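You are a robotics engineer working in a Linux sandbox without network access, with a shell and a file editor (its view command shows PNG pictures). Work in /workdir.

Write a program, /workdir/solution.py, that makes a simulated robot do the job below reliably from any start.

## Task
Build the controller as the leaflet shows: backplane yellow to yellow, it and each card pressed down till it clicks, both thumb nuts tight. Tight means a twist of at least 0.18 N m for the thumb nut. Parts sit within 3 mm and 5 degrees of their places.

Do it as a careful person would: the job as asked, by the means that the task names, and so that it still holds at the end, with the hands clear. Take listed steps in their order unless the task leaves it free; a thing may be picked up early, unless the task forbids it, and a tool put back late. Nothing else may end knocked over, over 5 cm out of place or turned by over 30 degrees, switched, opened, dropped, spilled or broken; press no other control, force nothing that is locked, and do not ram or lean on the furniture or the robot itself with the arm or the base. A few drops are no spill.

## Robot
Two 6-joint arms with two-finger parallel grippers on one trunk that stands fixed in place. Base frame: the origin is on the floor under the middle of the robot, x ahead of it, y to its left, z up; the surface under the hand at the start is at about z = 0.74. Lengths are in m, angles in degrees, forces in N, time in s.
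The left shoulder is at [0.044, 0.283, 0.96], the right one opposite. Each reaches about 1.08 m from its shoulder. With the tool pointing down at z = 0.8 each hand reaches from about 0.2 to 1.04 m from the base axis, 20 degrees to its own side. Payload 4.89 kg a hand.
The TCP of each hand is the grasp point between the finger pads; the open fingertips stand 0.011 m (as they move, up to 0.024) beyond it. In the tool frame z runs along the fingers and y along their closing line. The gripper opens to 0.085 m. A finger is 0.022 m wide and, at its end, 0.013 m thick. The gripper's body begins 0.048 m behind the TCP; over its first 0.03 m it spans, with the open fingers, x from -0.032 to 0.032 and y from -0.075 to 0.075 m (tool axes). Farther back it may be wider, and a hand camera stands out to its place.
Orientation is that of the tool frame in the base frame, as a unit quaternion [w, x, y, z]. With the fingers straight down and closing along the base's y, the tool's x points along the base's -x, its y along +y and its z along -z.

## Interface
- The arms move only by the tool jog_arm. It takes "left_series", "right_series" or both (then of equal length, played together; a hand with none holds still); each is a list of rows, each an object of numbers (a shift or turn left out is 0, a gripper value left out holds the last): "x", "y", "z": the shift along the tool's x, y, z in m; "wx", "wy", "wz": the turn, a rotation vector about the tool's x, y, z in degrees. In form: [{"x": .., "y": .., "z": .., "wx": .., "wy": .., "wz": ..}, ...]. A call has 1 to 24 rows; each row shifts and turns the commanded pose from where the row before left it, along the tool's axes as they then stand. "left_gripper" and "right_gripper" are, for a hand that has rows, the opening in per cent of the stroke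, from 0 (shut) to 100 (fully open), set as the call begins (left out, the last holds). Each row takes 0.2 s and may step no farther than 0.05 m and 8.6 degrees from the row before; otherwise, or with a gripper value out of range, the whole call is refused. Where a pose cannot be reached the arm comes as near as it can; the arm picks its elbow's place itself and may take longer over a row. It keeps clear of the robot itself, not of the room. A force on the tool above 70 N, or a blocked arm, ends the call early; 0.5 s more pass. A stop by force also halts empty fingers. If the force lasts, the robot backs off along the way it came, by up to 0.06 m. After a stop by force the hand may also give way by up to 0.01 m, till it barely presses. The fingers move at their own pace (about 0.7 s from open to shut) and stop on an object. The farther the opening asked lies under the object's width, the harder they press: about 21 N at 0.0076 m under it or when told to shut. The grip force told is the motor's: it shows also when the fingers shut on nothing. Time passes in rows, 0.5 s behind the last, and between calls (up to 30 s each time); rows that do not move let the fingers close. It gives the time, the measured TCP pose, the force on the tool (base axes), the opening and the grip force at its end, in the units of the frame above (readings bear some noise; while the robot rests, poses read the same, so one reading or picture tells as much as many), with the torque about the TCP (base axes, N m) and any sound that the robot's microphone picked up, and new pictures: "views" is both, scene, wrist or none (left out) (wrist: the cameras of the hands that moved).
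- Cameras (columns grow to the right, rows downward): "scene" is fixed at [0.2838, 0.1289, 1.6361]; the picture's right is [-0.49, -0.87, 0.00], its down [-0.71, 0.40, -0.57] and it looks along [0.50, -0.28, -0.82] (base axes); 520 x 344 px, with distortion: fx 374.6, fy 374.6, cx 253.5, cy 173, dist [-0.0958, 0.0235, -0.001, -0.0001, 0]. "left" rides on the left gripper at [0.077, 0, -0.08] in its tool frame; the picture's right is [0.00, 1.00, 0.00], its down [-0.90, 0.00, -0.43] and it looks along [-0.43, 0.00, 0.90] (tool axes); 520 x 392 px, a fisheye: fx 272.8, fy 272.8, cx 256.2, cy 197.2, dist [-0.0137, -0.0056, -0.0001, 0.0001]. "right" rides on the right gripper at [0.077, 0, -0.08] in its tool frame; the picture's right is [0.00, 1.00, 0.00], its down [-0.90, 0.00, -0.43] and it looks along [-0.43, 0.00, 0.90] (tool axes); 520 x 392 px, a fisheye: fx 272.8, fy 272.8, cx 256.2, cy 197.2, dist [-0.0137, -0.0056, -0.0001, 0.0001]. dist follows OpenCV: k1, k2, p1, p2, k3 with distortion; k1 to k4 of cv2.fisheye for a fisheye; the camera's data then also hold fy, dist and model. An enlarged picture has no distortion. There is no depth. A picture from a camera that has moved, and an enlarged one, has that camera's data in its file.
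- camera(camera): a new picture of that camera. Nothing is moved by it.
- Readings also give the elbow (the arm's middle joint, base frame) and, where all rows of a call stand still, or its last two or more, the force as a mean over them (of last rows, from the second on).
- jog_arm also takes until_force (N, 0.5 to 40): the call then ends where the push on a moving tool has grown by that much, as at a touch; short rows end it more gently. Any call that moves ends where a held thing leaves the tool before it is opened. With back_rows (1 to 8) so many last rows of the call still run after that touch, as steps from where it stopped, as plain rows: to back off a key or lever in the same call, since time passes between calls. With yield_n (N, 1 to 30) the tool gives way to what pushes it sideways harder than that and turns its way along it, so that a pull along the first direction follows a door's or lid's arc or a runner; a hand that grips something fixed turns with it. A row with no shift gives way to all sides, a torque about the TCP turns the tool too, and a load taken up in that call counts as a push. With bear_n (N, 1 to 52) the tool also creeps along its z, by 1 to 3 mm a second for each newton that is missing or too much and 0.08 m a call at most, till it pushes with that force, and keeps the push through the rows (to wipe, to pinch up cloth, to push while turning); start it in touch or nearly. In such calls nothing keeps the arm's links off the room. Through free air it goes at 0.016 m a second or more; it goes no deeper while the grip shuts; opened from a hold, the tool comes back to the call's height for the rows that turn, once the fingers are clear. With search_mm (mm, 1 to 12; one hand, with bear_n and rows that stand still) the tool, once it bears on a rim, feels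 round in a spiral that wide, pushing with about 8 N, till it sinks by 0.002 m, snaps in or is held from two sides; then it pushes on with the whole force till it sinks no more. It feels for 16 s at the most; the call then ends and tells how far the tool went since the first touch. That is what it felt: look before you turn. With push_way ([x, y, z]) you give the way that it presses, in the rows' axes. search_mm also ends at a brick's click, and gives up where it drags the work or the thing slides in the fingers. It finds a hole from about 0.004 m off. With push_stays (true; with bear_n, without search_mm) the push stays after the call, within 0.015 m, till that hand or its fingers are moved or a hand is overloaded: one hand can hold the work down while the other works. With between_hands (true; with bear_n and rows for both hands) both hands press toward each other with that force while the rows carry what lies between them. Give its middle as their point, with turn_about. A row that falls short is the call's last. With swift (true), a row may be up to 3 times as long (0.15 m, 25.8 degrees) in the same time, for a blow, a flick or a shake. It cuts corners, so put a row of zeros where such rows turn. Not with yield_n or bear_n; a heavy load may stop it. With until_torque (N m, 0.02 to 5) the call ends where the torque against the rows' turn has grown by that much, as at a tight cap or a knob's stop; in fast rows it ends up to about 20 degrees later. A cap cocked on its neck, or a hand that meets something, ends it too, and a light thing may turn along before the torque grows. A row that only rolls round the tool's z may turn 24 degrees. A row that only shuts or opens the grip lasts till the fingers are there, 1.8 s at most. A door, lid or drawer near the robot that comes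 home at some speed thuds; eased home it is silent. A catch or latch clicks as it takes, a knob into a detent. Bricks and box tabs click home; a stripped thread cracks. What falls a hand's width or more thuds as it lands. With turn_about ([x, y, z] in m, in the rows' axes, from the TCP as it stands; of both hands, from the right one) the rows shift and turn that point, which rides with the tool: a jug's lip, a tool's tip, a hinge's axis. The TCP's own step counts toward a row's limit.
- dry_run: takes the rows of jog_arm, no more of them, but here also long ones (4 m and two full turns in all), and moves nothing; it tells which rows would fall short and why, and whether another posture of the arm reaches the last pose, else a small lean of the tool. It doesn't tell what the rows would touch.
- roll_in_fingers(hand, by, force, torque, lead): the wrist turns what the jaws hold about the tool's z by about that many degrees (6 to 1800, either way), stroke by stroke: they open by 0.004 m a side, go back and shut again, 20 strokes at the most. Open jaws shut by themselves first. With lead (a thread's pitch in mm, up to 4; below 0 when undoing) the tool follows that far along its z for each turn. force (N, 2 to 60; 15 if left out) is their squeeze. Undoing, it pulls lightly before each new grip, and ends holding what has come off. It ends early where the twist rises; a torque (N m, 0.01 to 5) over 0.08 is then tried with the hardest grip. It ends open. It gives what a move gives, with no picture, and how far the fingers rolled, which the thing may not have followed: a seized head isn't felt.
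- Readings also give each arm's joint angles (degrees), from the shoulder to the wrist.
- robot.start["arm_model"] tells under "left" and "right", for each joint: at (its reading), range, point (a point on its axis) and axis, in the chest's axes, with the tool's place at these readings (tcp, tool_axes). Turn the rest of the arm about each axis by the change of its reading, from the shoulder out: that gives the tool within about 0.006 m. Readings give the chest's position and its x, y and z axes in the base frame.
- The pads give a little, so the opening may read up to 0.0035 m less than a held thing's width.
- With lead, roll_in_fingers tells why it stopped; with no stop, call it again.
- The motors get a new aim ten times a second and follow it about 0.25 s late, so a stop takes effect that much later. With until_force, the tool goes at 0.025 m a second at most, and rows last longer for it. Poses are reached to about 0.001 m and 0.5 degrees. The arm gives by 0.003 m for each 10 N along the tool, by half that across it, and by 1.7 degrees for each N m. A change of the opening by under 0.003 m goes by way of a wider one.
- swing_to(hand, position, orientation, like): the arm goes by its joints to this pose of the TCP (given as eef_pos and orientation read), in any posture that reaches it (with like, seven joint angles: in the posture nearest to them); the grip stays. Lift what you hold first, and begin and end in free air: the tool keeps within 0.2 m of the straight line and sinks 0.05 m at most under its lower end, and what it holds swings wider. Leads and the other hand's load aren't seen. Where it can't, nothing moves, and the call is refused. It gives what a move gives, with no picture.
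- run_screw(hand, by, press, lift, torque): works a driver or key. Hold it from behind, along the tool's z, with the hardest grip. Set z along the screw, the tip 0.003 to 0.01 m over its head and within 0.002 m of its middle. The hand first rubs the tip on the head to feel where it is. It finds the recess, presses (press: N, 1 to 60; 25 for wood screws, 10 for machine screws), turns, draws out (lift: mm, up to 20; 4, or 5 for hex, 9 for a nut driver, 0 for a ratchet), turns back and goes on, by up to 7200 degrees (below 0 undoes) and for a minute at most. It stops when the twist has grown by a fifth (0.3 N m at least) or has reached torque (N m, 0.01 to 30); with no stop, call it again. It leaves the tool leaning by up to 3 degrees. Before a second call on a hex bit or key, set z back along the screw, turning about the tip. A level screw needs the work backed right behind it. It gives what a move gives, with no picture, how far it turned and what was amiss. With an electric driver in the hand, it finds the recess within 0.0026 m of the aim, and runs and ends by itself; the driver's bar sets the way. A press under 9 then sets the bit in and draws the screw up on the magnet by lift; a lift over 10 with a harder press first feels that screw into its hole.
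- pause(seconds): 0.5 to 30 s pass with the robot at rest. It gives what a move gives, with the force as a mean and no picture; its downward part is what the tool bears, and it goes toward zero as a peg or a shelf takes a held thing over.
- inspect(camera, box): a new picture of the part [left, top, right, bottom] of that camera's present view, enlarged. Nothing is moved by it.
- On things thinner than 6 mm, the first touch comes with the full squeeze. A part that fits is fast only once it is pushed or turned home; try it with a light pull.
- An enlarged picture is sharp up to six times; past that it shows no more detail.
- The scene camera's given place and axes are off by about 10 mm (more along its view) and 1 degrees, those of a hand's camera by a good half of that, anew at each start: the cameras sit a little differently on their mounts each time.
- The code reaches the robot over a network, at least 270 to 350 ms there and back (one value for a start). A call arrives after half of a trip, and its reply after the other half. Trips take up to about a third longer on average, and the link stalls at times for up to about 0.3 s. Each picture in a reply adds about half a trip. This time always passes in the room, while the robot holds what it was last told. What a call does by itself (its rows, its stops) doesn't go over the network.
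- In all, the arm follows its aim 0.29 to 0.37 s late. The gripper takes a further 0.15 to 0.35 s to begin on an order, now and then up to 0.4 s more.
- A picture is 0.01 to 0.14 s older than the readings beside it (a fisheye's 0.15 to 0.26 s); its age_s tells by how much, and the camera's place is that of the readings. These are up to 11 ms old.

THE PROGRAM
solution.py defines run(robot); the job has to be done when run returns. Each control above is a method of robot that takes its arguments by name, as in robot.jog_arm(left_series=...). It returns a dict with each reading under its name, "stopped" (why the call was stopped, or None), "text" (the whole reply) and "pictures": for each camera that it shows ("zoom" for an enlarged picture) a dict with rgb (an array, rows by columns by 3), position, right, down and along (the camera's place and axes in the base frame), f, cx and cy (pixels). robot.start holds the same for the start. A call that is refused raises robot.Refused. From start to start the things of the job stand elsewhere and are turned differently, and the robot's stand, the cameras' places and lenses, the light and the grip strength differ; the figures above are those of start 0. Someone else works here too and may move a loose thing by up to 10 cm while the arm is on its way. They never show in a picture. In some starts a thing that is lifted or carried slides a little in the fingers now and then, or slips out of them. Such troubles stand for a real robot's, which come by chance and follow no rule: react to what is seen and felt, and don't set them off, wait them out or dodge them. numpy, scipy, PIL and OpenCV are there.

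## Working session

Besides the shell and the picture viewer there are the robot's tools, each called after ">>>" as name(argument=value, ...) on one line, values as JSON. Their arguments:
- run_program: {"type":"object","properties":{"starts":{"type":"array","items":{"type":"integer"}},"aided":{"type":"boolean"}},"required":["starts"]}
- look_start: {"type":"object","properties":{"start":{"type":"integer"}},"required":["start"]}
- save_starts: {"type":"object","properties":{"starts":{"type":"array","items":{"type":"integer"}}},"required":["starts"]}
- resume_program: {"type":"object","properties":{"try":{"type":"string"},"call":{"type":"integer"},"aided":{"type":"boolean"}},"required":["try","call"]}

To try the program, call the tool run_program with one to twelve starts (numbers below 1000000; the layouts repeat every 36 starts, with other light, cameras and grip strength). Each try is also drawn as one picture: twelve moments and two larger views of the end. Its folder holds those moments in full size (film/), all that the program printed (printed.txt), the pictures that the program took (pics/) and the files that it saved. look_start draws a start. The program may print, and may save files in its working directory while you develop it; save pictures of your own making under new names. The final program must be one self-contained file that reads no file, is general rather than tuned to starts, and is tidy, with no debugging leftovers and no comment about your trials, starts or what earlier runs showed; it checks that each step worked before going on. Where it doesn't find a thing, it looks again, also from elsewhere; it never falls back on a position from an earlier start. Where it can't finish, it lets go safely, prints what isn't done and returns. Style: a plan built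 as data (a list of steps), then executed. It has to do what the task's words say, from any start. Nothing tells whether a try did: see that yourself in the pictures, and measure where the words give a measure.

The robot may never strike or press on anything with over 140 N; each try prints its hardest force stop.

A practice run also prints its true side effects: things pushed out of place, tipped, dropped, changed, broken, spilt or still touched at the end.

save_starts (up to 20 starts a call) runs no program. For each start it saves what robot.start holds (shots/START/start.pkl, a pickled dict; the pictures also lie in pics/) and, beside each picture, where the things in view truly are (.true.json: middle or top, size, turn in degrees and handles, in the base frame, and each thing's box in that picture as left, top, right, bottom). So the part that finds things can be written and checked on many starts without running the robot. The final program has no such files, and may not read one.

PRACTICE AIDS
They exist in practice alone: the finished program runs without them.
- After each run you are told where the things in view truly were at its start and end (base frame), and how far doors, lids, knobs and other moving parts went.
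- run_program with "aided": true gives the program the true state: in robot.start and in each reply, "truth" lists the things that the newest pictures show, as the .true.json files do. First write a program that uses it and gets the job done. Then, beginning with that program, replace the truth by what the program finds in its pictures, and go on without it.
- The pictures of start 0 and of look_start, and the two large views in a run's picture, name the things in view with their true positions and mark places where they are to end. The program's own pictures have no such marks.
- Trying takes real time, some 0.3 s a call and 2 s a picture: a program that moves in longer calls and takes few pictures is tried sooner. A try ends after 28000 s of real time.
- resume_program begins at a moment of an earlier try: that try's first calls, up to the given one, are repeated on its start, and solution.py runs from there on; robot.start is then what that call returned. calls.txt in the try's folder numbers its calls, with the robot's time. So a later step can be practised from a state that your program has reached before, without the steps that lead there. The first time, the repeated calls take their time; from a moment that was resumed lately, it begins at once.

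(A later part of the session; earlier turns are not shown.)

```bash
cd /workdir; kill 5071; cat src/g_bench.py src/g_planner.py
```

```text
# ---------------------------------------------------------------- the bench

ON_TABLE, ANYHOW = (5, 5, 0.05, 0.05, 0.05, 3), (6, 6, 6, 8, 8, 8)
WALL_SLOPE, WALL_STEPS = 1.87, (0, 12, 24, 38, 52, 72, 145)


def block(thing, margin=0):
    """A solid block around the thing."""
    return Thing(thing.name, Shape([thing.shape.bounds + [[-margin], [margin]]], spacing=400), thing.place)


def footprint(shape, inset=0):
    (x0, y0, z0), (x1, y1, z1) = shape.bounds + [[inset], [-inset]]
    return np.array(spots(np.linspace(x0, x1, 7), np.linspace(y0, y1, 3), z0) + spots((x0, x1), (y0, y1), z1))


def grounded(shape, T):
    """The pose moved up or down till the shape touches the table."""
    return raised(T, TABLE - min(apply(T, corners(b))[:, 2].min() for b in shape.boxes))


class Bench:
    """What lies where."""

    def __init__(self):
        self.cage = Thing("cage", CAGE)
        self.parts = [Thing(step.name, step.shape, step=step) for step in PLAN]
        self.sought = [self.cage, Thing("card rack", LOADED_RACK), Thing("cassette stand", LOADED_STAND),
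                       *(part for part in self.parts if part.shape in (BACKPLANE, BAR, NUT))]
        self.things, self.wall = [], []
        self.table = self.clutter = None

    def others(self, *things):
        return [other for other in self.things + self.wall if other not in things]

    def loose(self):
        return [thing for thing in self.things if thing.step and not thing.holder]

    def astray(self):
        """The parts that lie otherwise than they were laid out."""
        return [part for part in self.loose() if part.step.drop or not np.allclose(part.pose, on_table(part.pose))]

    def seated(self):
        return [part for part in self.parts if part.holder is self.cage]

    def to_do(self):
        return [part for part in self.parts if part.holder is not self.cage]

    def lose(self, *parts):
        """Marks the parts as ones that have to be looked for."""
        for part in parts:
            part.hand_to(None)
            self.things.remove(part)

    def seats(self, part):
        return np.array([self.cage.pose @ pose(part.step.x, 0, part.step.z, spin) for spin in part.step.spins])

    def slots(self, part):
        """The holders and places of the free slots in which the part can stand."""
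        slots = [(holder, holder.pose @ pose(x, 0, HOLDER_FLOOR, yaw)) for holder in self.things
                 for x in {RACK: RACK_SLOTS, STAND: STAND_SLOTS}.get(holder.shape, ()) for yaw in ALONG_Y]
        taken = [other.place[:3, 3] for other in self.others(part) if other.step]
        return [(holder, place) for holder, place in slots
                if part.step.drop and lengths(taken - place[:3, 3]).min() > 10]

    def homes(self, part):
        """The free slots, and the seat if it is the part's turn."""
        return self.slots(part) + [(self.cage, seat) for seat in self.seats(part) if part is self.to_do()[0]]

    def straighten(self, part):
        """Puts the part into the slot or seat, or upright on the table, where it very nearly stands so."""
        points = corners(part.shape.bounds)
        for holder, place in self.homes(part) + [(None, on_table(part.place))]:
            error = offset(place, part.place)
            on_stud = holder and part.shape is NUT and norm(error[:2]) < 6 and -10 < error[2] < 3
            if on_stud or lengths(apply(place, points) - apply(part.place, points)).max() < 7:
                part.pose, part.holder = raised(place, error[2] if on_stud else 0), None
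                return part.hand_to(holder)

    # ---- things as they were laid out

    def find(self, views, thing):
        """Searches the table for the thing. Tells whether it is there."""
        own = [part for part in self.things if part.holder is thing]
        others, before = self.others(thing, *own, *self.wall), thing.pose
        things = others + own + [thing]
        for score, thing.pose in search(views, thing.shape, others, 40 if thing.shape is BAR else 4):
            if score > 0.6 and clearance(thing.shape.boxes, thing.pose, others) > -8:
                fit(views, {thing: ON_TABLE}, things, (7, 5, 4, 3, 2, 2))
                if recognised(views, thing, things) and (thing.shape is not BAR or pierced(views, thing, things)):
                    thing.pose = on_table(thing.pose)
                    return True
        thing.pose = before
        return False

    def survey(self, views):
        """Looks for all that is still sought, and maps the table once all is found."""
        for thing in list(self.sought):
            if self.find(views, thing):
                self.sought.remove(thing)
                self.things.append(thing)
                if thing.shape is LOADED_RACK:
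                    self.unpack(views, thing, RACK, RACK_SLOTS, list(CARDS.values()), (0, 180))
                elif thing.shape is LOADED_STAND:
                    self.unpack(views, thing, STAND, STAND_SLOTS, (FAN, FILTER), (0,))
        if not self.sought:
            self.map_table(views)

    def unpack(self, views, holder, empty, slots, kinds, spins):
        """Tells by their colours which parts stand in the holder's slots, and which way they face."""
        parts = [part for part in self.parts if part.shape in kinds]
        places, trials = [pose(slot, 0, HOLDER_FLOOR) for slot in slots], []
        for holder.pose in [holder.pose @ pose(yaw=spin) for spin in spins]:
            matches = np.array([[colour_match(views, replace(part, pose=place, holder=holder), self.things)
                                 for place in places] for part in parts])
            rows, columns = linear_sum_assignment(matches, maximize=True)
            trials.append((matches[rows, columns].sum(), holder.pose, columns))
        _, holder.pose, columns = max(trials, key=lambda trial: trial[0])
        holder.shape = empty
        for part, column in zip(parts, columns):
            part.pose, part.holder = places[column], holder
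        self.things += parts

    def bareness(self, views):
        """A map that is above 0 on bare table, below 0 on anything unknown and 0 where the views don't see."""
        blocks = [block(thing, 10) for thing in self.things]
        return bench_map(views, blocks, 0, lambda view, pixels: sample(view.likeness("bare"), pixels) - 0.4)

    def map_table(self, views):
        """Maps the table, and takes whatever stands behind it, such as the leaflet, for a sloping wall."""
        bare = self.bareness(views)
        self.clutter = cv2.dilate((bare < 0).astype(np.uint8), disc(5)) > 0
        foreign = cv2.morphologyEx((bare < 0).astype(np.uint8), cv2.MORPH_OPEN, np.ones((3, 3)))
        _, labels, stats, _ = cv2.connectedComponentsWithStats(foreign)
        foreign = (labels > 0) & (stats[labels, cv2.CC_STAT_AREA] > 250)
        labels = cv2.connectedComponents((~foreign).astype(np.uint8), connectivity=4)[1]
        begun = np.cumsum((bare > 0.3) | (heights(self.things) > 0), axis=0) > 0
        self.table = (labels == labels[cells(self.cage.pose[:3, 3])]) & begun
        within = cv2.erode(self.table.astype(np.uint8), np.ones((1, 21)))
        behind = foreign & (np.cumsum(within, axis=0) > 60)
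        front = np.where(behind, BENCH[..., 0], 1400).min(0)
        usual = median_filter(front, 41)
        front, boxes = minimum_filter(np.clip(front, usual - 12, usual), 5) // 8 * 8, []
        for x, columns in itertools.groupby(zip(front, BENCH[0, :, 1]), lambda column: column[0]):
            ys = [y for _, y in columns]
            boxes += [box((x + back, x + 300), (ys[0] - CELL / 2, ys[-1] + CELL / 2), (0, WALL_SLOPE * further))
                      for back, further in zip(WALL_STEPS, WALL_STEPS[1:]) if x + back < BENCH[-1, 0, 0]]
        self.wall = [Thing("wall", Shape(boxes, spacing=400), pose(z=TABLE))] if boxes else []

    # ---- parts that have fallen

    def strays(self, views):
        """The middles of the largest patches on the table that were bare, and that no known thing accounts for."""
        foreign = (self.bareness(views) < 0) & self.table & ~self.clutter
        foreign = cv2.morphologyEx(foreign.astype(np.uint8), cv2.MORPH_CLOSE, disc(7))
        _, _, stats, middles = cv2.connectedComponentsWithStats(cv2.morphologyEx(foreign, cv2.MORPH_OPEN, disc(3)))
        largest = np.argsort(-stats[1:, cv2.CC_STAT_AREA])[:3] + 1
        return [np.r_[BENCH[0, 0] + CELL * middles[k, ::-1], TABLE] for k in largest]

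    def ranked(self, views, part, starts):
        """The poses to which the part fits from these, the likeliest first, each with its likelihood."""
        things, found = self.things + [part], []
        for part.pose in starts:
            fit(views, {part: ANYHOW}, things, (10, 8, 6, 4, 3, 2, 2))
            found.append((likelihood(views, part, things), part.pose))
        return sorted(found, key=lambda entry: -entry[0])

    def guesses(self, views, part, spot):
        """Where the part may lie near the spot."""
        homes = [place for _, place in self.homes(part) if norm((place[:3, 3] - spot)[:2]) < 80]
        found = self.ranked(views, part, homes + search_space(views, part.shape, self.things, spot))
        again = [start for _, place in distinct(found, part.shape)[:4] for start in lookalikes(part.shape, place)]
        found = sorted(found + self.ranked(views, part, again), key=lambda entry: -entry[0])
        return [place for score, place in distinct(found, part.shape)[:3] if score > 0.5]

    def confirm(self, views, part, last):
        """Fits the part to close views of its guessed place. Tells whether it is there.

        Where no label tells which way it faces, it is taken to have turned the shorter way from its last pose.
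        """
        score, part.pose = self.ranked(views, part, lookalikes(part.shape, part.pose))[0]
        if score < 0.75:
            return False
        if part.shape is BAR and tilt_of(part.pose) > 90:
            part.pose = turned(BAR, part.pose, x=180)
        if part.shape is NUT:
            part.pose = part.pose @ pose(yaw=-np.degrees(np.arctan2(*part.pose[2, :2])))
        votes = label_votes(views, part, self.things) if part.shape in CARDS.values() else 0
        if part.step.drop and votes + 0.002 * np.sum(part.pose[:3, :2] * last[:3, :2]) < 0:
            part.pose = part.pose @ pose(yaw=180)
        if abs(grounded(part.shape, part.pose) - part.pose).max() < 3:
            part.pose = grounded(part.shape, part.pose)
        self.things.append(part)
        self.straighten(part)
        return True

    # ---- ways through the air

    def course(self, arm, target):
        """Poses that lead from over the tool to over the target. A load stays low, and off the table's edges."""
        load = [thing for thing in self.things if thing.holder is arm]
        hand = outline(np.r_[finger_boxes(0, arm.width), hand_boxes(STROKE)])
        points = dotted(np.concatenate([hand] + [apply(part.pose, outline(part.shape.boxes)) for part in load]), 20)
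        relief = np.maximum(heights(self.others(*load, *self.wall), 12) + 12, TABLE + (22 if load else 140))
        way = np.array([arm.T] + between(arm.side, arm.T, target, 25 if load else 42))
        way[1:-1, 2, 3] = way[[0, -1], 2, 3].min()
        aside = np.outer(np.sin(np.linspace(0, np.pi, len(way))), np.cross((target - arm.T)[:3, 3], (0, 0, 1)))
        ways = {bulge: skimming(arm.side, placed(bulge * aside) @ way, points.reshape(-1, 3), relief,
                                heights(self.wall, 6), 15 if load else 30)
                for bulge in ((0, 0.2, -0.2, 0.4, -0.4) if load else (0,))}

        def risk(bulge):
            track = (ways[bulge] @ load[0].pose)[:, :3, 3]
            return np.mean(track[:, 2] + 2 * np.maximum(0, 130 - inland(self.table)[cells(track)])) + 40 * abs(bulge)

        return ways[min(ways, key=risk) if load else 0]


# ---------------------------------------------------------------- choosing moves

@dataclass
class Move:
    """Takes a thing to a goal: to "install" it, "park" it in a slot, "lay" it down, "drag" it or "rake" it."""
    manner: str
    thing: Thing
    grip: Grip
    goal: np.ndarray = None


class Planner:
    """Chooses the arm, the grip and, where a part cannot go straight to its seat, the moves that come first."""

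    def __init__(self, bench):
        self.bench, self.caution = bench, 0
        self.grip = None        # the one in use
        self.failed = []        # tool poses at which a grip has failed

    @contextlib.contextmanager
    def supposing(self, thing, place, without=()):
        before = thing.pose, self.bench.things
        thing.pose, self.bench.things = place, [other for other in self.bench.things if other not in without]
        try:
            yield
        finally:
            thing.pose, self.bench.things = before

    # ---- grips

    def efforts(self, grips, places, things, leaving=False):
        """How hard it is to take, or leave, a thing at each of the places with each of the grips."""
        places, columns = np.array(places), [np.zeros((len(places), 0))]
        for (side, hold), group in itertools.groupby(grips, lambda grip: (grip.side, grip.hold)):
            T = places[:, None] @ np.array([grip.grasp for grip in group])
            margin = np.repeat(self.caution * (places[:, 2, 3] < TABLE + 3), T.shape[1])
            columns.append(hardship(side, T.reshape(-1, 4, 4), hold, hold.release if leaving else hold.opening,
                                    things, self.caution, margin).reshape(T.shape[:2]))
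        return np.hstack(columns) + [grip.effort for grip in grips]

    def usable(self, holds, places, things, leaving=False):
        """The grips that serve at one of the places, each with its effort there."""
        grips = [grip for hold in holds for grip in hold.grips]
        efforts = self.efforts(grips, places, things, leaving).min(0)
        return [replace(grip, effort=effort) for grip, effort in zip(grips, efforts) if effort < np.inf]

    def takes(self, part, things=None):
        """The grips by which the part can be taken where it is. One that has failed counts as harder."""
        if isinstance(part.holder, Arm):
            return [replace(self.grip, grasp=inv(part.pose))]
        holds = part.step.holds + (part.step.spare_holds if part in self.bench.astray() else ())
        grips = self.usable(holds, [part.place], things or self.bench.others(part))
        failures = [sum(norm(offset(T, part.place @ grip.grasp)) < 14 for T in self.failed) for grip in grips]
        return [replace(grip, effort=grip.effort + 40 * count) for grip, count in zip(grips, failures)]

    def easiest(self, manner, thing, grips, goals, things, extra=0.0):
        """The easiest move with one of the grips to one of the goals, each of which may cost extra."""
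        extra = np.broadcast_to(extra, len(goals))
        goals, extra = np.array(goals)[extra < np.inf], extra[extra < np.inf]
        if not (grips and len(goals)):
            return None
        drop = thing.step.drop if manner == "install" else HOLDER_DROP if manner == "park" else 0
        efforts = self.efforts(grips, raised(goals, drop), things, leaving=True) + extra[:, None]
        goal, grip = np.unravel_index(efforts.argmin(), efforts.shape)
        return Move(manner, thing, grips[grip], goals[goal]) if efforts.min() < np.inf else None

    def seating(self, part, holds, goals):
        """The grips that can put the part into one of these seats or slots."""
        return self.usable([hold for hold in holds if hold.seats], raised(np.array(goals), part.step.drop),
                           self.bench.others(part), leaving=True)

    def later(self, part):
        """The things that will be around when the part's turn comes."""
        bench, earlier = self.bench, self.bench.parts[:self.bench.parts.index(part)]
        if part.shape in (BAR, NUT):
            return bench.others(part, *earlier) + [Thing("cage", FULL_CAGE, bench.cage.pose)]
        return bench.others(part)

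    # ---- moves of a part

    def route(self, part, things=None):
        """The move that takes the part straight to its seat."""
        grips = [grip for grip in self.takes(part, things) if grip.hold.seats]
        return self.easiest("install", part, grips, self.bench.seats(part), self.bench.others(part))

    def parking(self, part, suits=lambda place: True):
        """The move that stands the part in a slot from which it can go straight to its seat."""
        places, things = [place for _, place in self.bench.slots(part) if suits(place)], self.bench.others(part)
        if not places:
            return None
        onward = self.efforts(self.seating(part, part.step.holds, self.bench.seats(part)), places, things)
        crowded = clearance(part.shape.boxes, np.array(places), [thing for thing in things if thing.step]) < 5
        extra = onward.min(1, initial=np.inf) + 0.03 * lengths((places - part.place)[:, :3, 3])
        return self.easiest("park", part, [grip for grip in self.takes(part) if grip.hold.seats], places, things,
                            np.where(crowded, np.inf, extra))

    def clearing(self, part):
        """The move that takes a neighbour to another slot, so that the fallen part can be gripped."""
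        for other in self.bench.to_do() if not self.takes(part) else ():
            rest = self.bench.others(part, other)
            move = other.holder and self.takes(part, rest) and self.parking(
                other, lambda place: self.takes(part, rest + [Thing(other.name, other.shape, place)]))
            if move:
                return move
        return None

    def free_places(self, part, things):
        """The poses in which the part can lie on the free table, the handiest first."""
        room, middles = inland(self.bench.table & (heights(things) == 0)), BENCH[::6, ::6].reshape(-1, 2)
        reach = np.min([lengths(middles - shoulder[:2]) for shoulder in SHOULDER.values()], 0)
        effort = lengths(middles - part.place[:2, 3]) + 4 * np.maximum(0, reach - 820)
        efforts, places = [], []
        for lying, yaw in itertools.product(part.step.attitudes, ALL_ROUND[::6 if part.shape is NUT else 1]):
            T = grounded(part.shape, pose(yaw=yaw) @ lying @ pose(*-part.shape.middle))
            free = room[cells(middles[:, None] + apply(T, footprint(part.shape))[:, :2])].min(1)
            fine = (free > 24) & (reach < 900)
            efforts.append((effort + 12 * np.maximum(0, 55 - free))[fine])
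            places.append(placed(np.pad(middles[fine], ((0, 0), (0, 1)))) @ T)
        return np.concatenate(places)[np.argsort(np.concatenate(efforts))]

    def staging(self, part, track=()):
        """The move that lays the part on a free spot from which it can go on, off the track of the cage."""
        bench, things = self.bench, self.bench.others(part) + list(track)
        grips = easiest_few(self.takes(part), 24)
        with self.supposing(bench.cage, track[0].pose if track else bench.cage.pose):
            goals = [*bench.seats(part), *(place for _, place in bench.slots(part))]
            holds = part.step.spare_holds if part.step.drop else part.step.holds
            onward = [grip for grip in self.seating(part, holds, goals)
                      if tilt_of(np.array(part.step.attitudes) @ grip.grasp).max() > 117]
            later = self.later(part)
        places = self.free_places(part, things) if grips and onward else ()
        for first in range(0, min(len(places), 4000), 250):
            some = places[first:first + 250]
            extra = self.efforts(onward, some, later).min(1) + 0.03 * np.arange(len(some))
            move = self.easiest("lay", part, grips, some, things, extra)
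            if move:
                return move
        return None

    def spreading(self, part):
        """The move that sets a fallen part down in the open, as near as may be to the way in which it should lie."""
        things, shape = self.bench.others(part), part.shape
        ups = np.r_[LINES, -LINES]
        wrong = np.degrees(np.arccos(np.max([ups @ lying[2, :3] for lying in part.step.attitudes], 0).clip(-1, 1)))
        tilted = [grounded(shape, turn(*rotation_between(up, (0, 0, 1))) @ pose(*-shape.middle)) for up in ups]
        spots_free = [apply(place, shape.middle)[:2] for place in self.free_places(part, things)[:900:150]]
        goals = [pose(*spot, 0, yaw) @ T for spot in spots_free for yaw in range(0, 360, 45) for T in tilted]
        grips = sorted(self.takes(part), key=lambda grip: grip.effort)
        return self.easiest("lay", part, grips[::len(grips) // 24 + 1], goals, things,
                            np.tile(3 * wrong, len(goals) // len(ups)))

    def raking(self, part):
        """The move that pulls the bar across the table, with the open fingers behind it, to where it can be gripped.

        The hand may right itself on the way; the goal tells where the bar would be if it went along with the hand.
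        """
        things, onward = self.bench.others(part), [grip for hold in part.step.holds for grip in hold.grips]
        for way, hold in BEHIND_BAR.items() if part.shape is BAR else ():
            pulls = np.array([(skew * far, way * far, 0)
                              for far in range(20, 160, 12) for skew in (0, 0.2, -0.2, 0.4, -0.4)])
            pulls = pulls[clearance(BAR.boxes, part.pose @ placed(pulls * [[[0.5]], [[1]]]), things).min(0) > 6]
            goals = part.pose @ placed(pulls)
            for grip in easiest_few(self.usable([hold], [part.pose], things), 1):
                extra = self.efforts(onward, goals, things).min(1) + 0.1 * lengths(pulls * (3, 1, 0))
                alike = [end for end in hold.grips
                         if end.side == grip.side and end.grasp[:3, 1] @ grip.grasp[:3, 1] > 0]
                move = self.easiest("rake", part, alike, goals @ pose(y=way * RAKE_GAP), things, extra)
                if move:
                    return Move("rake", part, grip, move.goal @ move.grip.grasp @ inv(grip.grasp))
        return None

    # ---- moves of the cage

    def accessible(self, part):
        """Whether a loose part can be got at, now or in its turn."""
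        return (part not in self.bench.things or self.takes(part) or self.takes(part, self.later(part))
                or self.raking(part))

    def reachable(self, part):
        """Whether the part can be got into its seat with the cage where it is."""
        if part.holder:
            return self.route(part)
        return self.seating(part, part.step.holds, self.bench.seats(part)) and self.accessible(part)

    def out_of_reach(self, likely=None):
        parts = sorted(self.bench.to_do(), key=lambda part: part is not likely)
        return next((part for part in parts if not self.reachable(part)), None)

    def dragging(self):
        """The next move toward a place of the cage that serves: its drag, or that of a part out of its way."""
        bench, cage, loose = self.bench, self.bench.cage, self.bench.loose()
        with self.supposing(cage, raised(cage.pose, -500)):
            if not all(map(self.accessible, loose)):
                return None
        fixed = [thing for thing in bench.others(cage, *loose) if thing.holder is not cage]
        solid, grips = block(cage), self.usable(BY_RAIL, [cage.pose], bench.others(cage))
        least, likely = min(8.0, clearance(solid.shape.boxes, cage.pose, fixed) - 1), None
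        shifts = itertools.product(range(-160, 161, 20), range(-160, 161, 20), [0], [0], [0], (0, 25, -25, 50, -50))
        shifts = sorted(shifts, key=lambda shift: norm(shift[:2]) + 4 * abs(shift[5]))[1:]
        for overhang, shift in itertools.product((-10, 25), np.array(shifts)) if grips else ():
            places = np.array([nudged(cage.pose, shift * share) for share in (1, 0.75, 0.5, 0.25, 0.1)])
            if (not bench.table[cells(apply(places[0], footprint(CAGE, overhang)))].all()
                    or clearance(solid.shape.boxes, places, fixed).min() < least):
                continue
            track = [replace(solid, pose=place) for place in places]
            blocking = [part for part in loose if clearance(part.shape.boxes, part.pose, track)
                        < min(18, clearance(part.shape.boxes, part.pose, [solid]) - 1)]
            with self.supposing(cage, places[0], without=blocking):
                likely = self.out_of_reach(likely)
            move = not likely and self.easiest("drag", cage, grips, places[:1], fixed)
            move = move and all(map(self.takes, blocking)) and (self.staging(blocking[0], track) if blocking else move)
            if move:
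                return move
        return None

    # ---- what comes next

    def preparation(self):
        """The next move that has to be made before the cage is filled, if any. If it can, it leaves reach to spare."""
        for self.caution in (4, 0):
            if self.out_of_reach():
                move = self.dragging()
            else:
                awkward = [part for part in self.bench.loose() if not self.route(part, self.later(part))]
                move = next(filter(None, (self.staging(part) or self.raking(part) for part in awkward)), None)
            if move or not self.out_of_reach():
                break
        self.caution = 0
        return move

    def rescue(self):
        """The move that sees to a part that is still held or has fallen, if one can be made yet."""
        bench = self.bench
        held = [part for part in bench.parts if isinstance(part.holder, Arm)]
        for part in held or bench.astray():
            direct = part is bench.to_do()[0] and not held and self.route(part)
            move = direct or self.parking(part) or self.staging(part) or self.spreading(part) or self.clearing(part)
            if move:
                return move
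        return None

    def next_move(self):
        """The next move for the first part of the plan that is not yet in the cage."""
        first = self.bench.to_do()[0]
        return (first is self.bench.parts[0] and self.preparation() or self.route(first) or self.parking(first)
                or not first.holder and (self.staging(first) or self.raking(first)) or self.dragging())


def easiest_few(grips, count):
    limit = sorted(grip.effort for grip in grips)[:count][-1:]
    return [grip for grip in grips if grip.effort <= limit[0]]
```

```bash
cd /workdir; cat dev/hook.py; sed -n 185,225p runs/035_start219/log.txt | cut -c1-260
```

```text
# ================================================================ dev hook
import pickle, time, traceback, functools
np.set_printoptions(suppress=True, precision=1, linewidth=200)
DEV = dict(job=None, n=0, t=0, truth=[])
def _state(job):
    def h(t): return None if t.holder is None else t.holder.side if isinstance(t.holder, Arm) else job.bench.things.index(t.holder)
    names = {id(v): k for k, v in globals().items() if isinstance(v, Shape)} | {id(v): f"CARDS['{k}']" for k, v in CARDS.items()}
    return dict(things=[(t.name, names[id(t.shape)], t.pose.copy(), h(t), job.bench.parts.index(t) if t in job.bench.parts else None) for t in job.bench.things],
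                arms={s: (a.T.copy(), a.mount.copy(), a.table_colour, a.width) for s, a in job.arms.items()}, side=job.arm.side)
class _Robot:
    def __init__(s, robot): s.r = robot; s.start = robot.start; s.Refused = robot.Refused; s.calls = 0
    def __getattr__(s, name):
        def call(**kw):
            reply = getattr(s.r, name)(**kw); s.calls += 1
            DEV['t'] = reply.get('time', DEV['t'])
            odd = [l[:170] for l in reply['text'].split('\n') if l.startswith(('heard', 'fingers rolled')) or (l.startswith('stopped') and 'as was asked' not in l)]
            odd += [l[:250] for l in reply['text'].split('\n') if 'out of reach' in l]
            if odd: say('   !', *odd)
            if name in ('camera', 'inspect'):
                t = reply.get('truth'); t = t['things'] if isinstance(t, dict) else t
                DEV['truth'] = t or []
                pic = list(reply['pictures'].values())[0]
                pickle.dump(dict(pic=pic, state=_state(DEV['job']), truth=t, call=s.calls), open(f"view{DEV['n']:03}.pkl", 'wb')); DEV['n'] += 1
            return reply
        return call
def say(*a): _print(f"[{DEV['job'].robot.calls} {DEV['t']:.0f}s v{DEV['n'] - 1}]", *a, file=DEV.setdefault('f', open('log.txt', 'a')), flush=True)
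_print = print
def print(*a, **k):
    _print(*a, **k); say('>>', *a)
def err(thing):
    c = apply(thing.place, thing.shape.bounds.mean(0)); best = None
    for t in DEV['truth']:
        if thing.name.split()[0] in t['name'] and (thing.name != 'card rack'):
            d = c - np.array(t['centre']) * 1000
            if best is None or norm(d) < norm(best[0]): best = d, (yaw_of(thing.place) - t['yaw'] + 90) % 180 - 90, t['tilt']
    return '' if best is None else f"err {best[0]} yaw {best[1]:.1f} tilt {best[2]}"
_match = best_fit
def best_fit(view, t, things, *a):
    before = t.pose; _match(view, t, things, *a)
    say('  fit', t.name, 'HELD' if isinstance(t.holder, Arm) else '', untwist(inv(before) @ t.pose), f"sup {support([view], t, things):.2f} col {colour_match([view], t, things):.2f}", err(t))
def _trace(cls, name, show):
    f = getattr(cls, name)
    @functools.wraps(f)
    def g(self, *a, **k):
        t0 = time.process_time(); out = f(self, *a, **k); text = show(self, a, out, time.process_time() - t0)
        if text: say(text)
        return out
    setattr(cls, name, g)
def _po(T): return f"{T[:3, 3].round()} yaw {yaw_of(T):.0f} tilt {tilt_of(T):.0f}"
def _mv(m):
    if not m: return 'none'
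    return f"{m.manner} {m.thing.name} {m.grip.side} lean {180 - tilt_of(m.thing.place @ m.grip.grasp):.0f} w {m.grip.hold.width:.0f} from {_po(m.thing.place)} to {_po(m.goal)}"
def _next(s, a, o, t):
    job = DEV['job']
    pickle.dump(dict(state=_state(job), table=job.bench.table, clutter=job.bench.clutter, wall=[w.shape.boxes for w in job.bench.wall]), open(f"state{job.robot.calls:03}.pkl", 'wb'))
    return f"== {_mv(o)} ({t:.0f}s)"
_trace(Planner, 'next_move', _next)
_trace(Planner, 'rescue', lambda s, a, o, t: (o or s.bench.astray()) and _next(s, a, o, t) + ' rescue')
_trace(Arm, 'feel', lambda s, a, o, t: o and f"  touch {s.T[2, 3] - a[0][2, 3]:.1f} short F {s.force}")
_trace(Arm, 'grip', lambda s, a, o, t: f"  grip {a[0]:.0f} {ft(s)}")
def ft(a): return f"Ft {a.T[:3, :3].T @ a.force} M {a.T[:3, :3].T @ a.read('wrist_torque') * 100} w {a.width:.1f}"
_trace(Job, 'ease', lambda s, a, o, t: f"  ease {o} {ft(s.arm)}")
_trace(Job, 'slide_down', lambda s, a, o, t: f"  down at {o:.1f}")
_trace(Job, 'catch_thread', lambda s, a, o, t: f"  caught {ft(s.arm)}")
_trace(Job, 'press', lambda s, a, o, t: f"  pressed {a[0].name} latched {s.latched}")
_trace(Bench, 'find', lambda s, a, o, t: f"  find {a[1].name} {o} {_po(a[1].pose) if o else ''} {t:.0f}s")
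_trace(Bench, 'guesses', lambda s, a, o, t: f"  guesses {a[1].name} at {a[2]}: {[_po(T) for T in o]} {t:.0f}s")
_trace(Bench, 'ranked', lambda s, a, o, t: f"    ranked {[(round(float(e[0]), 2), round(tilt_of(e[1]))) for e in o[:5]]} {t:.0f}s")
_trace(Bench, 'strays', lambda s, a, o, t: f"  strays {o}")
_trace(Bench, 'confirm', lambda s, a, o, t: f"  confirm {a[1].name} {o} {_po(a[1].place)} holder {a[1].holder and a[1].holder.name} {err(a[1])} {t:.0f}s")
_init = Job.__init__
def _ini(self, robot):
    DEV['job'] = self; _init(self, _Robot(robot))
Job.__init__ = _ini
_run = run
def run(robot):
    try: _run(robot)
    except Exception:
        say(traceback.format_exc()); raise
[406 884s v50]   fit thumb nut HELD [ 0.3  0.2  0.2  0.1 -0.   0. ] sup 0.93 col 0.91 err [0.  1.  1.6] yaw -57.8 tilt 1
[408 890s v50]   touch 5.7 short F [-0.7  2.8 -2.1]
[414 900s v50]   ease True Ft [-0.1  2.5 -4.4] M [-0.8  6.  -1. ] w 26.5
[415 902s v50]   touch 5.6 short F [0.6 0.3 1.3]
[421 912s v50]   ease False Ft [ 2.5 -0.5 -8.2] M [4.  0.5 0. ] w 26.5
[421 912s v50]   down at -1.1
[423 918s v50]   caught Ft [ 0.8 -0.2  5.3] M [ 1.5 -4.8 -2. ] w 26.7
[425 982s v50]    ! fingers rolled: 960.0
[426 1044s v50]    ! fingers rolled: 900.0
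[427 1067s v50]    ! fingers rolled: 20.0 stopped: the twist at the wrist rose to the torque asked for
[428 1068s v50]   grip 40 Ft [ 0.6  0.3 -0.1] M [ 0.3 -1.  -1. ] w 40.3
[429 1070s v50] == install thumb nut right lean 0 w 27 from [ 678. -246.  740.] yaw -0 tilt 0 to [ 867. -335.  858.] yaw -13 tilt 0 (1s)
[432 1075s v51]   fit thumb nut  [-0.5 -0.5 -0.  -0.   0.  -0. ] sup 0.68 col 0.91 err [-0.6 -0.5 -0.2] yaw -5.0 tilt 0
[436 1085s v52]   fit thumb nut  [-0.1  0.  -0.  -0.   0.   0. ] sup 0.91 col 0.87 err [-0.7 -0.4 -0.2] yaw -5.0 tilt 0
[439 1092s v52]   grip 0 Ft [ 0.1 -0.3  0.1] M [ 2. -1. -1.] w 26.8
[443 1100s v53]   fit cage  [ 0.3 -1.3  0.  -0.   0.   0.7] sup 0.70 col 0.00 err [-0.6  0.1  0.3] yaw -0.1 tilt 0
[443 1100s v53]   fit thumb nut HELD [ 1.4 -0.   1.   0.  -0.4 -0. ] sup 0.91 col 0.88 err [ 1.  -0.9 -0.1] yaw -4.7 tilt 1
[445 1105s v53]   touch 5.3 short F [ 1.8 -2.  -0.2]
[451 1115s v53]   ease True Ft [ 0.7 -0.8 -5.8] M [6.6 6.8 1. ] w 26.8
[452 1117s v53]   down at -2.7
[457 1130s v53]   touch 5.9 short F [-0.6 -3.7 -6.3]
[458 1130s v54]   fit cage  [-1.3  5.5 -0.   0.  -0.  -0.9] sup 0.34 col 0.00 err [ 3.9  9.2 -7.8] yaw -0.9 tilt 4
[461 1137s v54]    ! heard: thud stopped in row 10 (right hand): the held thing left the tool; the commanded pose is now the measured one
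[461 1137s v54] >> Trouble: the part slipped out of the fingers.
[462 1139s v54]   grip 40 Ft [-0.6  0.3 -0. ] M [ 0.  4. -2.] w 40.1
[472 1153s v59]     ranked [(0.41, 91), (0.36, 86), (0.35, 84), (0.31, 96), (0.3, 85)] 13s
[472 1153s v59]     ranked [(0.47, 91), (0.45, 89), (0.42, 91), (0.42, 91), (0.41, 91)] 11s
[472 1153s v59]   guesses thumb nut at [ 815.2 -282.   790. ]: [] 56s
[481 1199s v63]   strays [array([ 777.3, -291.8,  740. ]), array([1059.1, -265.7,  740. ]), array([1107.2,  106.9,  740. ])]
[492 1220s v68]     ranked [(0.57, 2), (0.55, 2), (0.52, 2), (0.51, 2), (0.51, 8)] 8s
[492 1220s v68]     ranked [(0.57, 1), (0.57, 2), (0.57, 2), (0.56, 2), (0.42, 1)] 9s
[492 1220s v68]   guesses thumb nut at [ 777.3 -291.8  790. ]: ['[ 767. -365.  857.] yaw 56 tilt 1'] 45s
[502 1265s v73]     ranked [(0.55, 1), (0.53, 2), (0.53, 2), (0.52, 2), (0.41, 4)] 3s
[502 1265s v73]   confirm thumb nut False [ 768. -365.  858.] yaw 56 tilt 1 holder None err [-1.1 -0.6 -0.3] yaw -75.7 tilt 0 3s
[512 1283s v78]     ranked [(0.58, 123), (0.54, 123), (0.52, 81), (0.52, 126), (0.49, 119)] 10s
[512 1283s v78]     ranked [(0.58, 123), (0.5, 121), (0.48, 122), (0.44, 58), (0.41, 123)] 13s
[512 1283s v78]   guesses thumb nut at [1059.1 -265.7  790. ]: ['[1070. -332.  782.] yaw 1 tilt 123'] 51s
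[522 1329s v83]     ranked [(0.52, 120), (0.5, 119), (0.42, 60), (0.42, 117), (0.41, 121)] 3s
[522 1329s v83]   confirm thumb nut False [1069. -333.  783.] yaw -3 tilt 120 holder None err [ 208.9 -205.3  -79.5] yaw 14.7 tilt 0 3s
[533 1355s v88]     ranked [(0.43, 130), (0.42, 130), (0.42, 130), (0.36, 42), (0.35, 51)] 7s
[533 1355s v88]     ranked [(0.43, 130), (0.43, 130), (0.42, 48), (0.41, 130), (0.4, 130)] 10s
```

```bash
cd /workdir; ls runs/035_start219 | grep -v "view\|state"; sed -n 450,462p runs/035_start219/calls.txt | cut -c1-420; echo; grep -n "thumb nut" runs/035_start223/log.txt | head -3; sed -n '/install thumb nut/,$p' runs/035_start223/log.txt | cut -c1-230 | head -120
```

```text
calls.txt
film
film.png
log.txt
pics
printed.txt
solution.py
450 1113.7 s jog_arm
451 1115.4 s jog_arm
452 1116.8 s jog_arm
453 1120.1 s jog_arm
454 1122.6 s jog_arm
455 1124.2 s jog_arm
456 1127.9 s jog_arm
457 1129.6 s jog_arm
458 1129.9 s inspect
459 1133.1 s jog_arm
460 1134.4 s jog_arm
461 1137.1 s jog_arm
462 1139.0 s jog_arm

6:[14 27s v5]   find thumb nut True [757.  41. 740.] yaw -0 tilt 0 1s
7:[14 27s v5]   find thumb nut True [651.  37. 740.] yaw -0 tilt 0 1s
152:[311 771s v44] == install thumb nut left lean 0 w 27 from [757.  41. 740.] yaw -0 tilt 0 to [ 654. -199.  858.] yaw -25 tilt 0 (1s)
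[311 771s v44] == install thumb nut left lean 0 w 27 from [757.  41. 740.] yaw -0 tilt 0 to [ 654. -199.  858.] yaw -25 tilt 0 (1s)
[314 776s v45]   fit thumb nut  [ 2.3  0.2  0.  -0.  -0.   0. ] sup 0.74 col 0.89 err [ 1.3 -0.8 -0.2] yaw -71.0 tilt 0
[318 786s v46]   fit thumb nut  [-1.8  1.3 -0.   0.   0.   0. ] sup 0.93 col 0.91 err [-0.5  0.5 -0.2] yaw -71.0 tilt 0
[321 794s v46]   grip 0 Ft [0.4 0.1 0.1] M [ 2.   2.5 -3. ] w 26.9
[325 803s v47]   fit cage  [ 0.6 -0.6 -0.  -0.  -0.  -0.1] sup 0.74 col 0.95 err [ 0.5 -1.   0.2] yaw -0.7 tilt 0
[325 803s v47]   fit thumb nut HELD [ 0.6 -0.3 -0.  -0.  -0.  -0. ] sup 0.82 col 0.90 err [-0.5 -1.1  0.5] yaw -71.6 tilt 1
[327 808s v47]   touch 5.0 short F [ 0.2 -0.5 -1.7]
[333 819s v47]   ease True Ft [ 1.  -0.6 -4. ] M [1.4 0.  2. ] w 26.9
[334 820s v47]   down at -4.2
[336 826s v47]   caught Ft [-4.   2.1  3.3] M [-7.5 -2.2 -1. ] w 25.9
[338 892s v47]    ! fingers rolled: 960.0
[339 955s v47]    ! fingers rolled: 900.0
[340 1015s v47]    ! fingers rolled: 375.0
[341 1045s v47]    ! fingers rolled: 208.0 stopped: the twist at the wrist rose to the torque asked for
[342 1046s v47]   grip 40 Ft [-1.1 -0.9  0.4] M [-4.1  1.1  0. ] w 40.2
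[343 1048s v47] == install thumb nut right lean 0 w 27 from [651.  37. 740.] yaw -0 tilt 0 to [ 894. -134.  858.] yaw -5 tilt 0 (1s)
[347 1061s v48]   fit thumb nut  [ 0.6  0.9  0.  -0.   0.  -0. ] sup 0.69 col 0.99 err [-0.4  0.8 -0.2] yaw -47.0 tilt 0
[351 1071s v49]   fit thumb nut  [-0.1 -1.  -0.  -0.   0.   0. ] sup 0.93 col 0.91 err [-0.5 -0.1 -0.2] yaw -47.0 tilt 0
[354 1079s v49]   grip 0 Ft [ 0.4  0.8 -0.6] M [ 0.1 -3.2  1. ] w 27.0
[358 1087s v50]   fit cage  [ 0.   2.8  0.   0.   0.  -0.2] sup 0.74 col 0.00 err [-0.2  0.7  0.3] yaw 0.1 tilt 0
[358 1087s v50]   fit thumb nut HELD [ 2.1  0.8  0.4  0.1 -0.2  0. ] sup 0.82 col 0.89 err [ 0.3  1.1 -0.7] yaw -46.7 tilt 0
[360 1093s v50]   touch 5.8 short F [-0.2  0.4 -1.8]
[366 1104s v50]   ease True Ft [ 0.9 -0.2 -5.8] M [ 2.8 -6.5 -1. ] w 27.0
[367 1105s v50]   touch 5.8 short F [-1.3 -0.2  0.9]
[373 1116s v50]   ease True Ft [ 1.5 -0.1 -7.1] M [-1.5  1.7 -0. ] w 27.0
[374 1118s v50]   down at -1.5
[379 1131s v50]   touch 5.5 short F [ 2.6  0.1 -6.6]
[380 1131s v51]   fit cage  [ 4.5 -0.7  0.   0.  -0.  -0.1] sup 0.41 col 0.00 err [ 1.3 -0.9 -7.7] yaw 0.0 tilt 4
[383 1140s v52]    ! heard: thud stopped in row 9 (right hand): the held thing left the tool; the commanded pose is now the measured one
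[383 1140s v52] >> Trouble: the part slipped out of the fingers.
[384 1142s v52]   grip 40 Ft [ 0.2  0.  -0.2] M [-2.  1. -2.] w 40.2
[394 1157s v57]     ranked [(0.38, 81), (0.36, 81), (0.33, 81), (0.32, 102), (0.32, 127)] 6s
[394 1157s v57]     ranked [(0.37, 80), (0.36, 81), (0.35, 81), (0.33, 99), (0.32, 102)] 4s
[394 1157s v57]   guesses thumb nut at [718.2 -92.1 790. ]: [] 27s
[403 1204s v61]   strays [array([761.3, -48.2, 740. ]), array([1124.8,  138.3,  740. ]), array([ 624.2, -182.8,  740. ])]
[414 1226s v66]     ranked [(0.68, 3), (0.68, 3), (0.68, 1), (0.67, 3), (0.67, 3)] 8s
[414 1226s v66]     ranked [(0.7, 2), (0.7, 2), (0.69, 3), (0.69, 2), (0.68, 2)] 2s
[414 1226s v66]   guesses thumb nut at [761.3 -48.2 790. ]: ['[786.  -3. 858.] yaw 151 tilt 2'] 39s
[424 1272s v71]     ranked [(0.55, 2), (0.53, 4), (0.52, 2), (0.38, 12), (0.31, 176)] 3s
[424 1272s v71]   confirm thumb nut False [786.  -3. 859.] yaw 151 tilt 2 holder None err [-1.   0.4  1.1] yaw -42.9 tilt 0 3s
[435 1299s v76]     ranked [(0.38, 66), (0.35, 65), (0.28, 53), (0.26, 131), (0.25, 51)] 9s
[435 1299s v76]     ranked [(0.39, 65), (0.38, 66), (0.36, 66), (0.35, 66), (0.34, 66)] 12s
[435 1299s v76]   guesses thumb nut at [1124.8  138.3  790. ]: [] 51s
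[446 1351s v81]     ranked [(1.1, 0), (1.1, 0), (1.09, 0), (1.08, 0), (0.84, 179)] 10s
[446 1351s v81]     ranked [(1.12, 0), (1.1, 0), (1.1, 0), (1.09, 0), (1.08, 0)] 6s
[446 1351s v81]   guesses thumb nut at [ 624.2 -182.8  790. ]: ['[ 654. -212.  853.] yaw 75 tilt 0', '[ 638. -207.  786.] yaw 95 tilt 59'] 42s
[456 1397s v86]     ranked [(0.98, 1), (0.97, 4), (0.96, 4), (0.96, 3), (0.8, 179)] 4s
[456 1397s v86]   confirm thumb nut True [ 655. -213.  852.] yaw -168 tilt 1 holder None err [0.1 0.6 0.3] yaw -48.6 tilt 0 4s
[456 1397s v86] == install thumb nut right lean 1 w 27 from [ 655. -213.  852.] yaw -168 tilt 1 to [ 894. -134.  858.] yaw 114 tilt 0 (1s) rescue
[462 1417s v87]   grip 0 Ft [-0.9 -2.   0.5] M [-2.9 -6.1  5.9] w 26.7
[464 1422s v87]    ! stopped in row 9 (right hand): the held thing left the tool; the commanded pose is now the measured one
[464 1422s v87] >> Trouble: the part slipped out of the fingers.
[465 1424s v87]   grip 40 Ft [-0.   0.   0.7] M [-0.6  2.2 -2. ] w 40.0
[476 1441s v92]     ranked [(0.95, 1), (0.92, 2), (0.91, 2), (0.91, 12), (0.9, 2)] 10s
[476 1441s v92]     ranked [(0.95, 1), (0.94, 0), (0.94, 2), (0.83, 8), (0.77, 174)] 3s
[476 1441s v92]   guesses thumb nut at [ 810.9 -161.4  790. ]: ['[ 774. -189.  853.] yaw 150 tilt 1'] 47s
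[486 1487s v97]     ranked [(0.95, 0), (0.94, 0), (0.94, 2), (0.94, 0), (0.8, 10)] 2s
[486 1487s v97]   confirm thumb nut True [ 774. -189.  854.] yaw -138 tilt 0 holder None err [0.1 0.8 1.5] yaw -40.5 tilt 0 2s
[486 1487s v97] == install thumb nut right lean 0 w 27 from [ 774. -189.  854.] yaw -138 tilt 0 to [ 894. -133.  858.] yaw -45 tilt 0 (1s) rescue
[492 1505s v98]   grip 0 Ft [ 0.   0.8 -0.2] M [-7.2  4.6  2. ] w 26.2
[495 1512s v98]   touch 14.2 short F [ 0.7 -0.5 -7.9]
[495 1512s v98] >> Trouble: something is in the way.
[495 1512s v98] == lay thumb nut right lean 0 w 27 from [ 894. -133.  880.] yaw -45 tilt 0 to [768. -30. 740.] yaw 0 tilt 0 (1s) rescue
[496 1515s v98]    ! stopped in row 5 (right hand): the held thing left the tool; the commanded pose is now the measured one
[496 1515s v98] >> Trouble: the right arm was held up (stopped in row 5 (right hand): the held thing left the tool; the commanded pose is now the measured one).
[496 1515s v98] == lay thumb nut right lean 3 w 27 from [ 887. -107.  883.] yaw -36 tilt 3 to [768. -30. 740.] yaw 0 tilt 0 (1s) rescue
[497 1519s v98]    ! heard: pop, pop, pop, pop, pop, pop, pop stopped in row 9 (right hand): the force on the tool passed its limit at 74 N (the readings are from after the stop); the commanded pose is now the measured one
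[497 1519s v98] >> Trouble: the part slipped out of the fingers.
[498 1521s v98]   grip 40 Ft [ 0.2  4.7 -0.3] M [-3.   0.9 -2. ] w 41.8
[509 1539s v103]     ranked [(0.41, 63), (0.37, 90), (0.35, 91), (0.35, 90), (0.35, 102)] 6s
[509 1539s v103]     ranked [(0.39, 62), (0.38, 64), (0.34, 65), (0.34, 65), (0.31, 116)] 2s
[509 1539s v103]   guesses thumb nut at [815.7 -42.5 790. ]: [] 27s
[518 1585s v107]   strays [array([891.2,  -6.8, 740. ]), array([1026.6, -161.6,  740. ]), array([1105.5,  476. ,  740. ])]
[529 1608s v112]     ranked [(0.45, 62), (0.42, 59), (0.42, 120), (0.41, 58), (0.4, 58)] 5s
[529 1608s v112]     ranked [(0.48, 122), (0.43, 62), (0.42, 63), (0.41, 62), (0.4, 58)] 3s
[529 1608s v112]   guesses thumb nut at [891.2  -6.8 790. ]: [] 25s
[539 1650s v117]     ranked [(0.64, 102), (0.62, 75), (0.59, 119), (0.58, 126), (0.57, 110)] 5s
[539 1650s v117]     ranked [(0.62, 101), (0.57, 126), (0.54, 104), (0.52, 123), (0.52, 127)] 7s
[539 1650s v117]   guesses thumb nut at [1026.6 -161.6  790. ]: ['[1071. -165.  786.] yaw 165 tilt 102', '[1062. -164.  800.] yaw 65 tilt 126', '[1087. -183.  794.] yaw 115 tilt 127'] 30s
[549 1696s v122]     ranked [(0.45, 103), (0.42, 105), (0.36, 103), (0.34, 104), (0.33, 76)] 2s
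[549 1696s v122]   confirm thumb nut False [1068. -165.  789.] yaw 163 tilt 103 holder None err [139.4 -48.1 -71.3] yaw 41.3 tilt 0 2s
[559 1714s v127]     ranked [(0.48, 125), (0.46, 127), (0.44, 128), (0.4, 53), (0.39, 127)] 2s
[559 1714s v127]   confirm thumb nut False [1061. -167.  803.] yaw 64 tilt 125 holder None err [132.5 -48.1 -59.4] yaw -58.0 tilt 0 2s
[569 1733s v132]     ranked [(0.33, 129), (0.31, 130), (0.3, 130), (0.26, 130), (0.2, 54)] 3s
[569 1733s v132]   confirm thumb nut False [1092. -181.  790.] yaw 116 tilt 129 holder None err [158.5 -55.8 -73.5] yaw -6.3 tilt 0 3s
[580 1759s v137]     ranked [(0.61, 100), (0.53, 103), (0.53, 101), (0.51, 101), (0.49, 102)] 9s
[580 1759s v137]     ranked [(0.53, 99), (0.52, 100), (0.51, 101), (0.51, 100), (0.51, 101)] 13s
[580 1759s v137]   guesses thumb nut at [1105.5  476.   790. ]: ['[1158.  445.  755.] yaw -177 tilt 100', '[1128.  441.  755.] yaw -1 tilt 101'] 48s
[590 1806s v142]     ranked [(0.49, 97), (0.48, 97), (0.45, 99), (0.43, 81), (0.38, 97)] 3s
[590 1806s v142]   confirm thumb nut False [1152.  444.  758.] yaw -175 tilt 97 holder None err [ 342.9  358.  -108.2] yaw -70.0 tilt 0 3s
[600 1826s v147]     ranked [(0.42, 97), (0.41, 96), (0.41, 97), (0.39, 96), (0.35, 95)] 3s
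[600 1826s v147]   confirm thumb nut False [1125.  441.  755.] yaw 2 tilt 97 holder None err [ 316.   355.  -110.4] yaw -73.4 tilt 0 3s
[611 1855s v152]   strays [array([885.5,  -7.6, 740. ])]
[622 1876s v157]     ranked [(0.43, 56), (0.42, 60), (0.41, 56), (0.37, 90), (0.37, 80)] 9s
[622 1876s v157]     ranked [(0.46, 56), (0.42, 56), (0.41, 56), (0.4, 56), (0.4, 56)] 3s
[622 1876s v157]   guesses thumb nut at [885.5  -7.6 790. ]: [] 36s
[622 1876s v157] >> Stopped: can't find the thumb nut.
[623 1911s v157] >> Not done: thumb nut, 7 of the latches not heard to click
```

```bash
cd /workdir; grep -h "caught" runs/03[0-5]*/log.txt | sed 's/.*caught//' | awk '{print}' | sed 's/[][]/ /g' | awk '{print $4}' | sort -n | tr '\n' ' '
```

```text
2.2 2.3 2.5 3.3 3.5 3.8 3.9 4. 4.2 4.2 4.2 4.3 4.5 4.6 4.6 4.7 4.8 4.9 5. 5.1 5.1 5.2 5.2 5.2 5.3 5.4 5.4 5.6 5.7 5.7 5.8 6. 6. 6. 6. 6.1 6.1 6.1 6.3 6.6 6.7 6.7 7.3 7.3 7.4 7.4 7.6 7.7 7.7 7.8 8.1 8.1 8.2 8.2 8.3 8.3 8.3 8.3 8.4 8.4 8.4 8.4 8.4 8.5 8.5 8.5 8.5 8.6 8.6 8.8 8.9 9.1 9.1 9.2 9.2 9.4 10.1 
```

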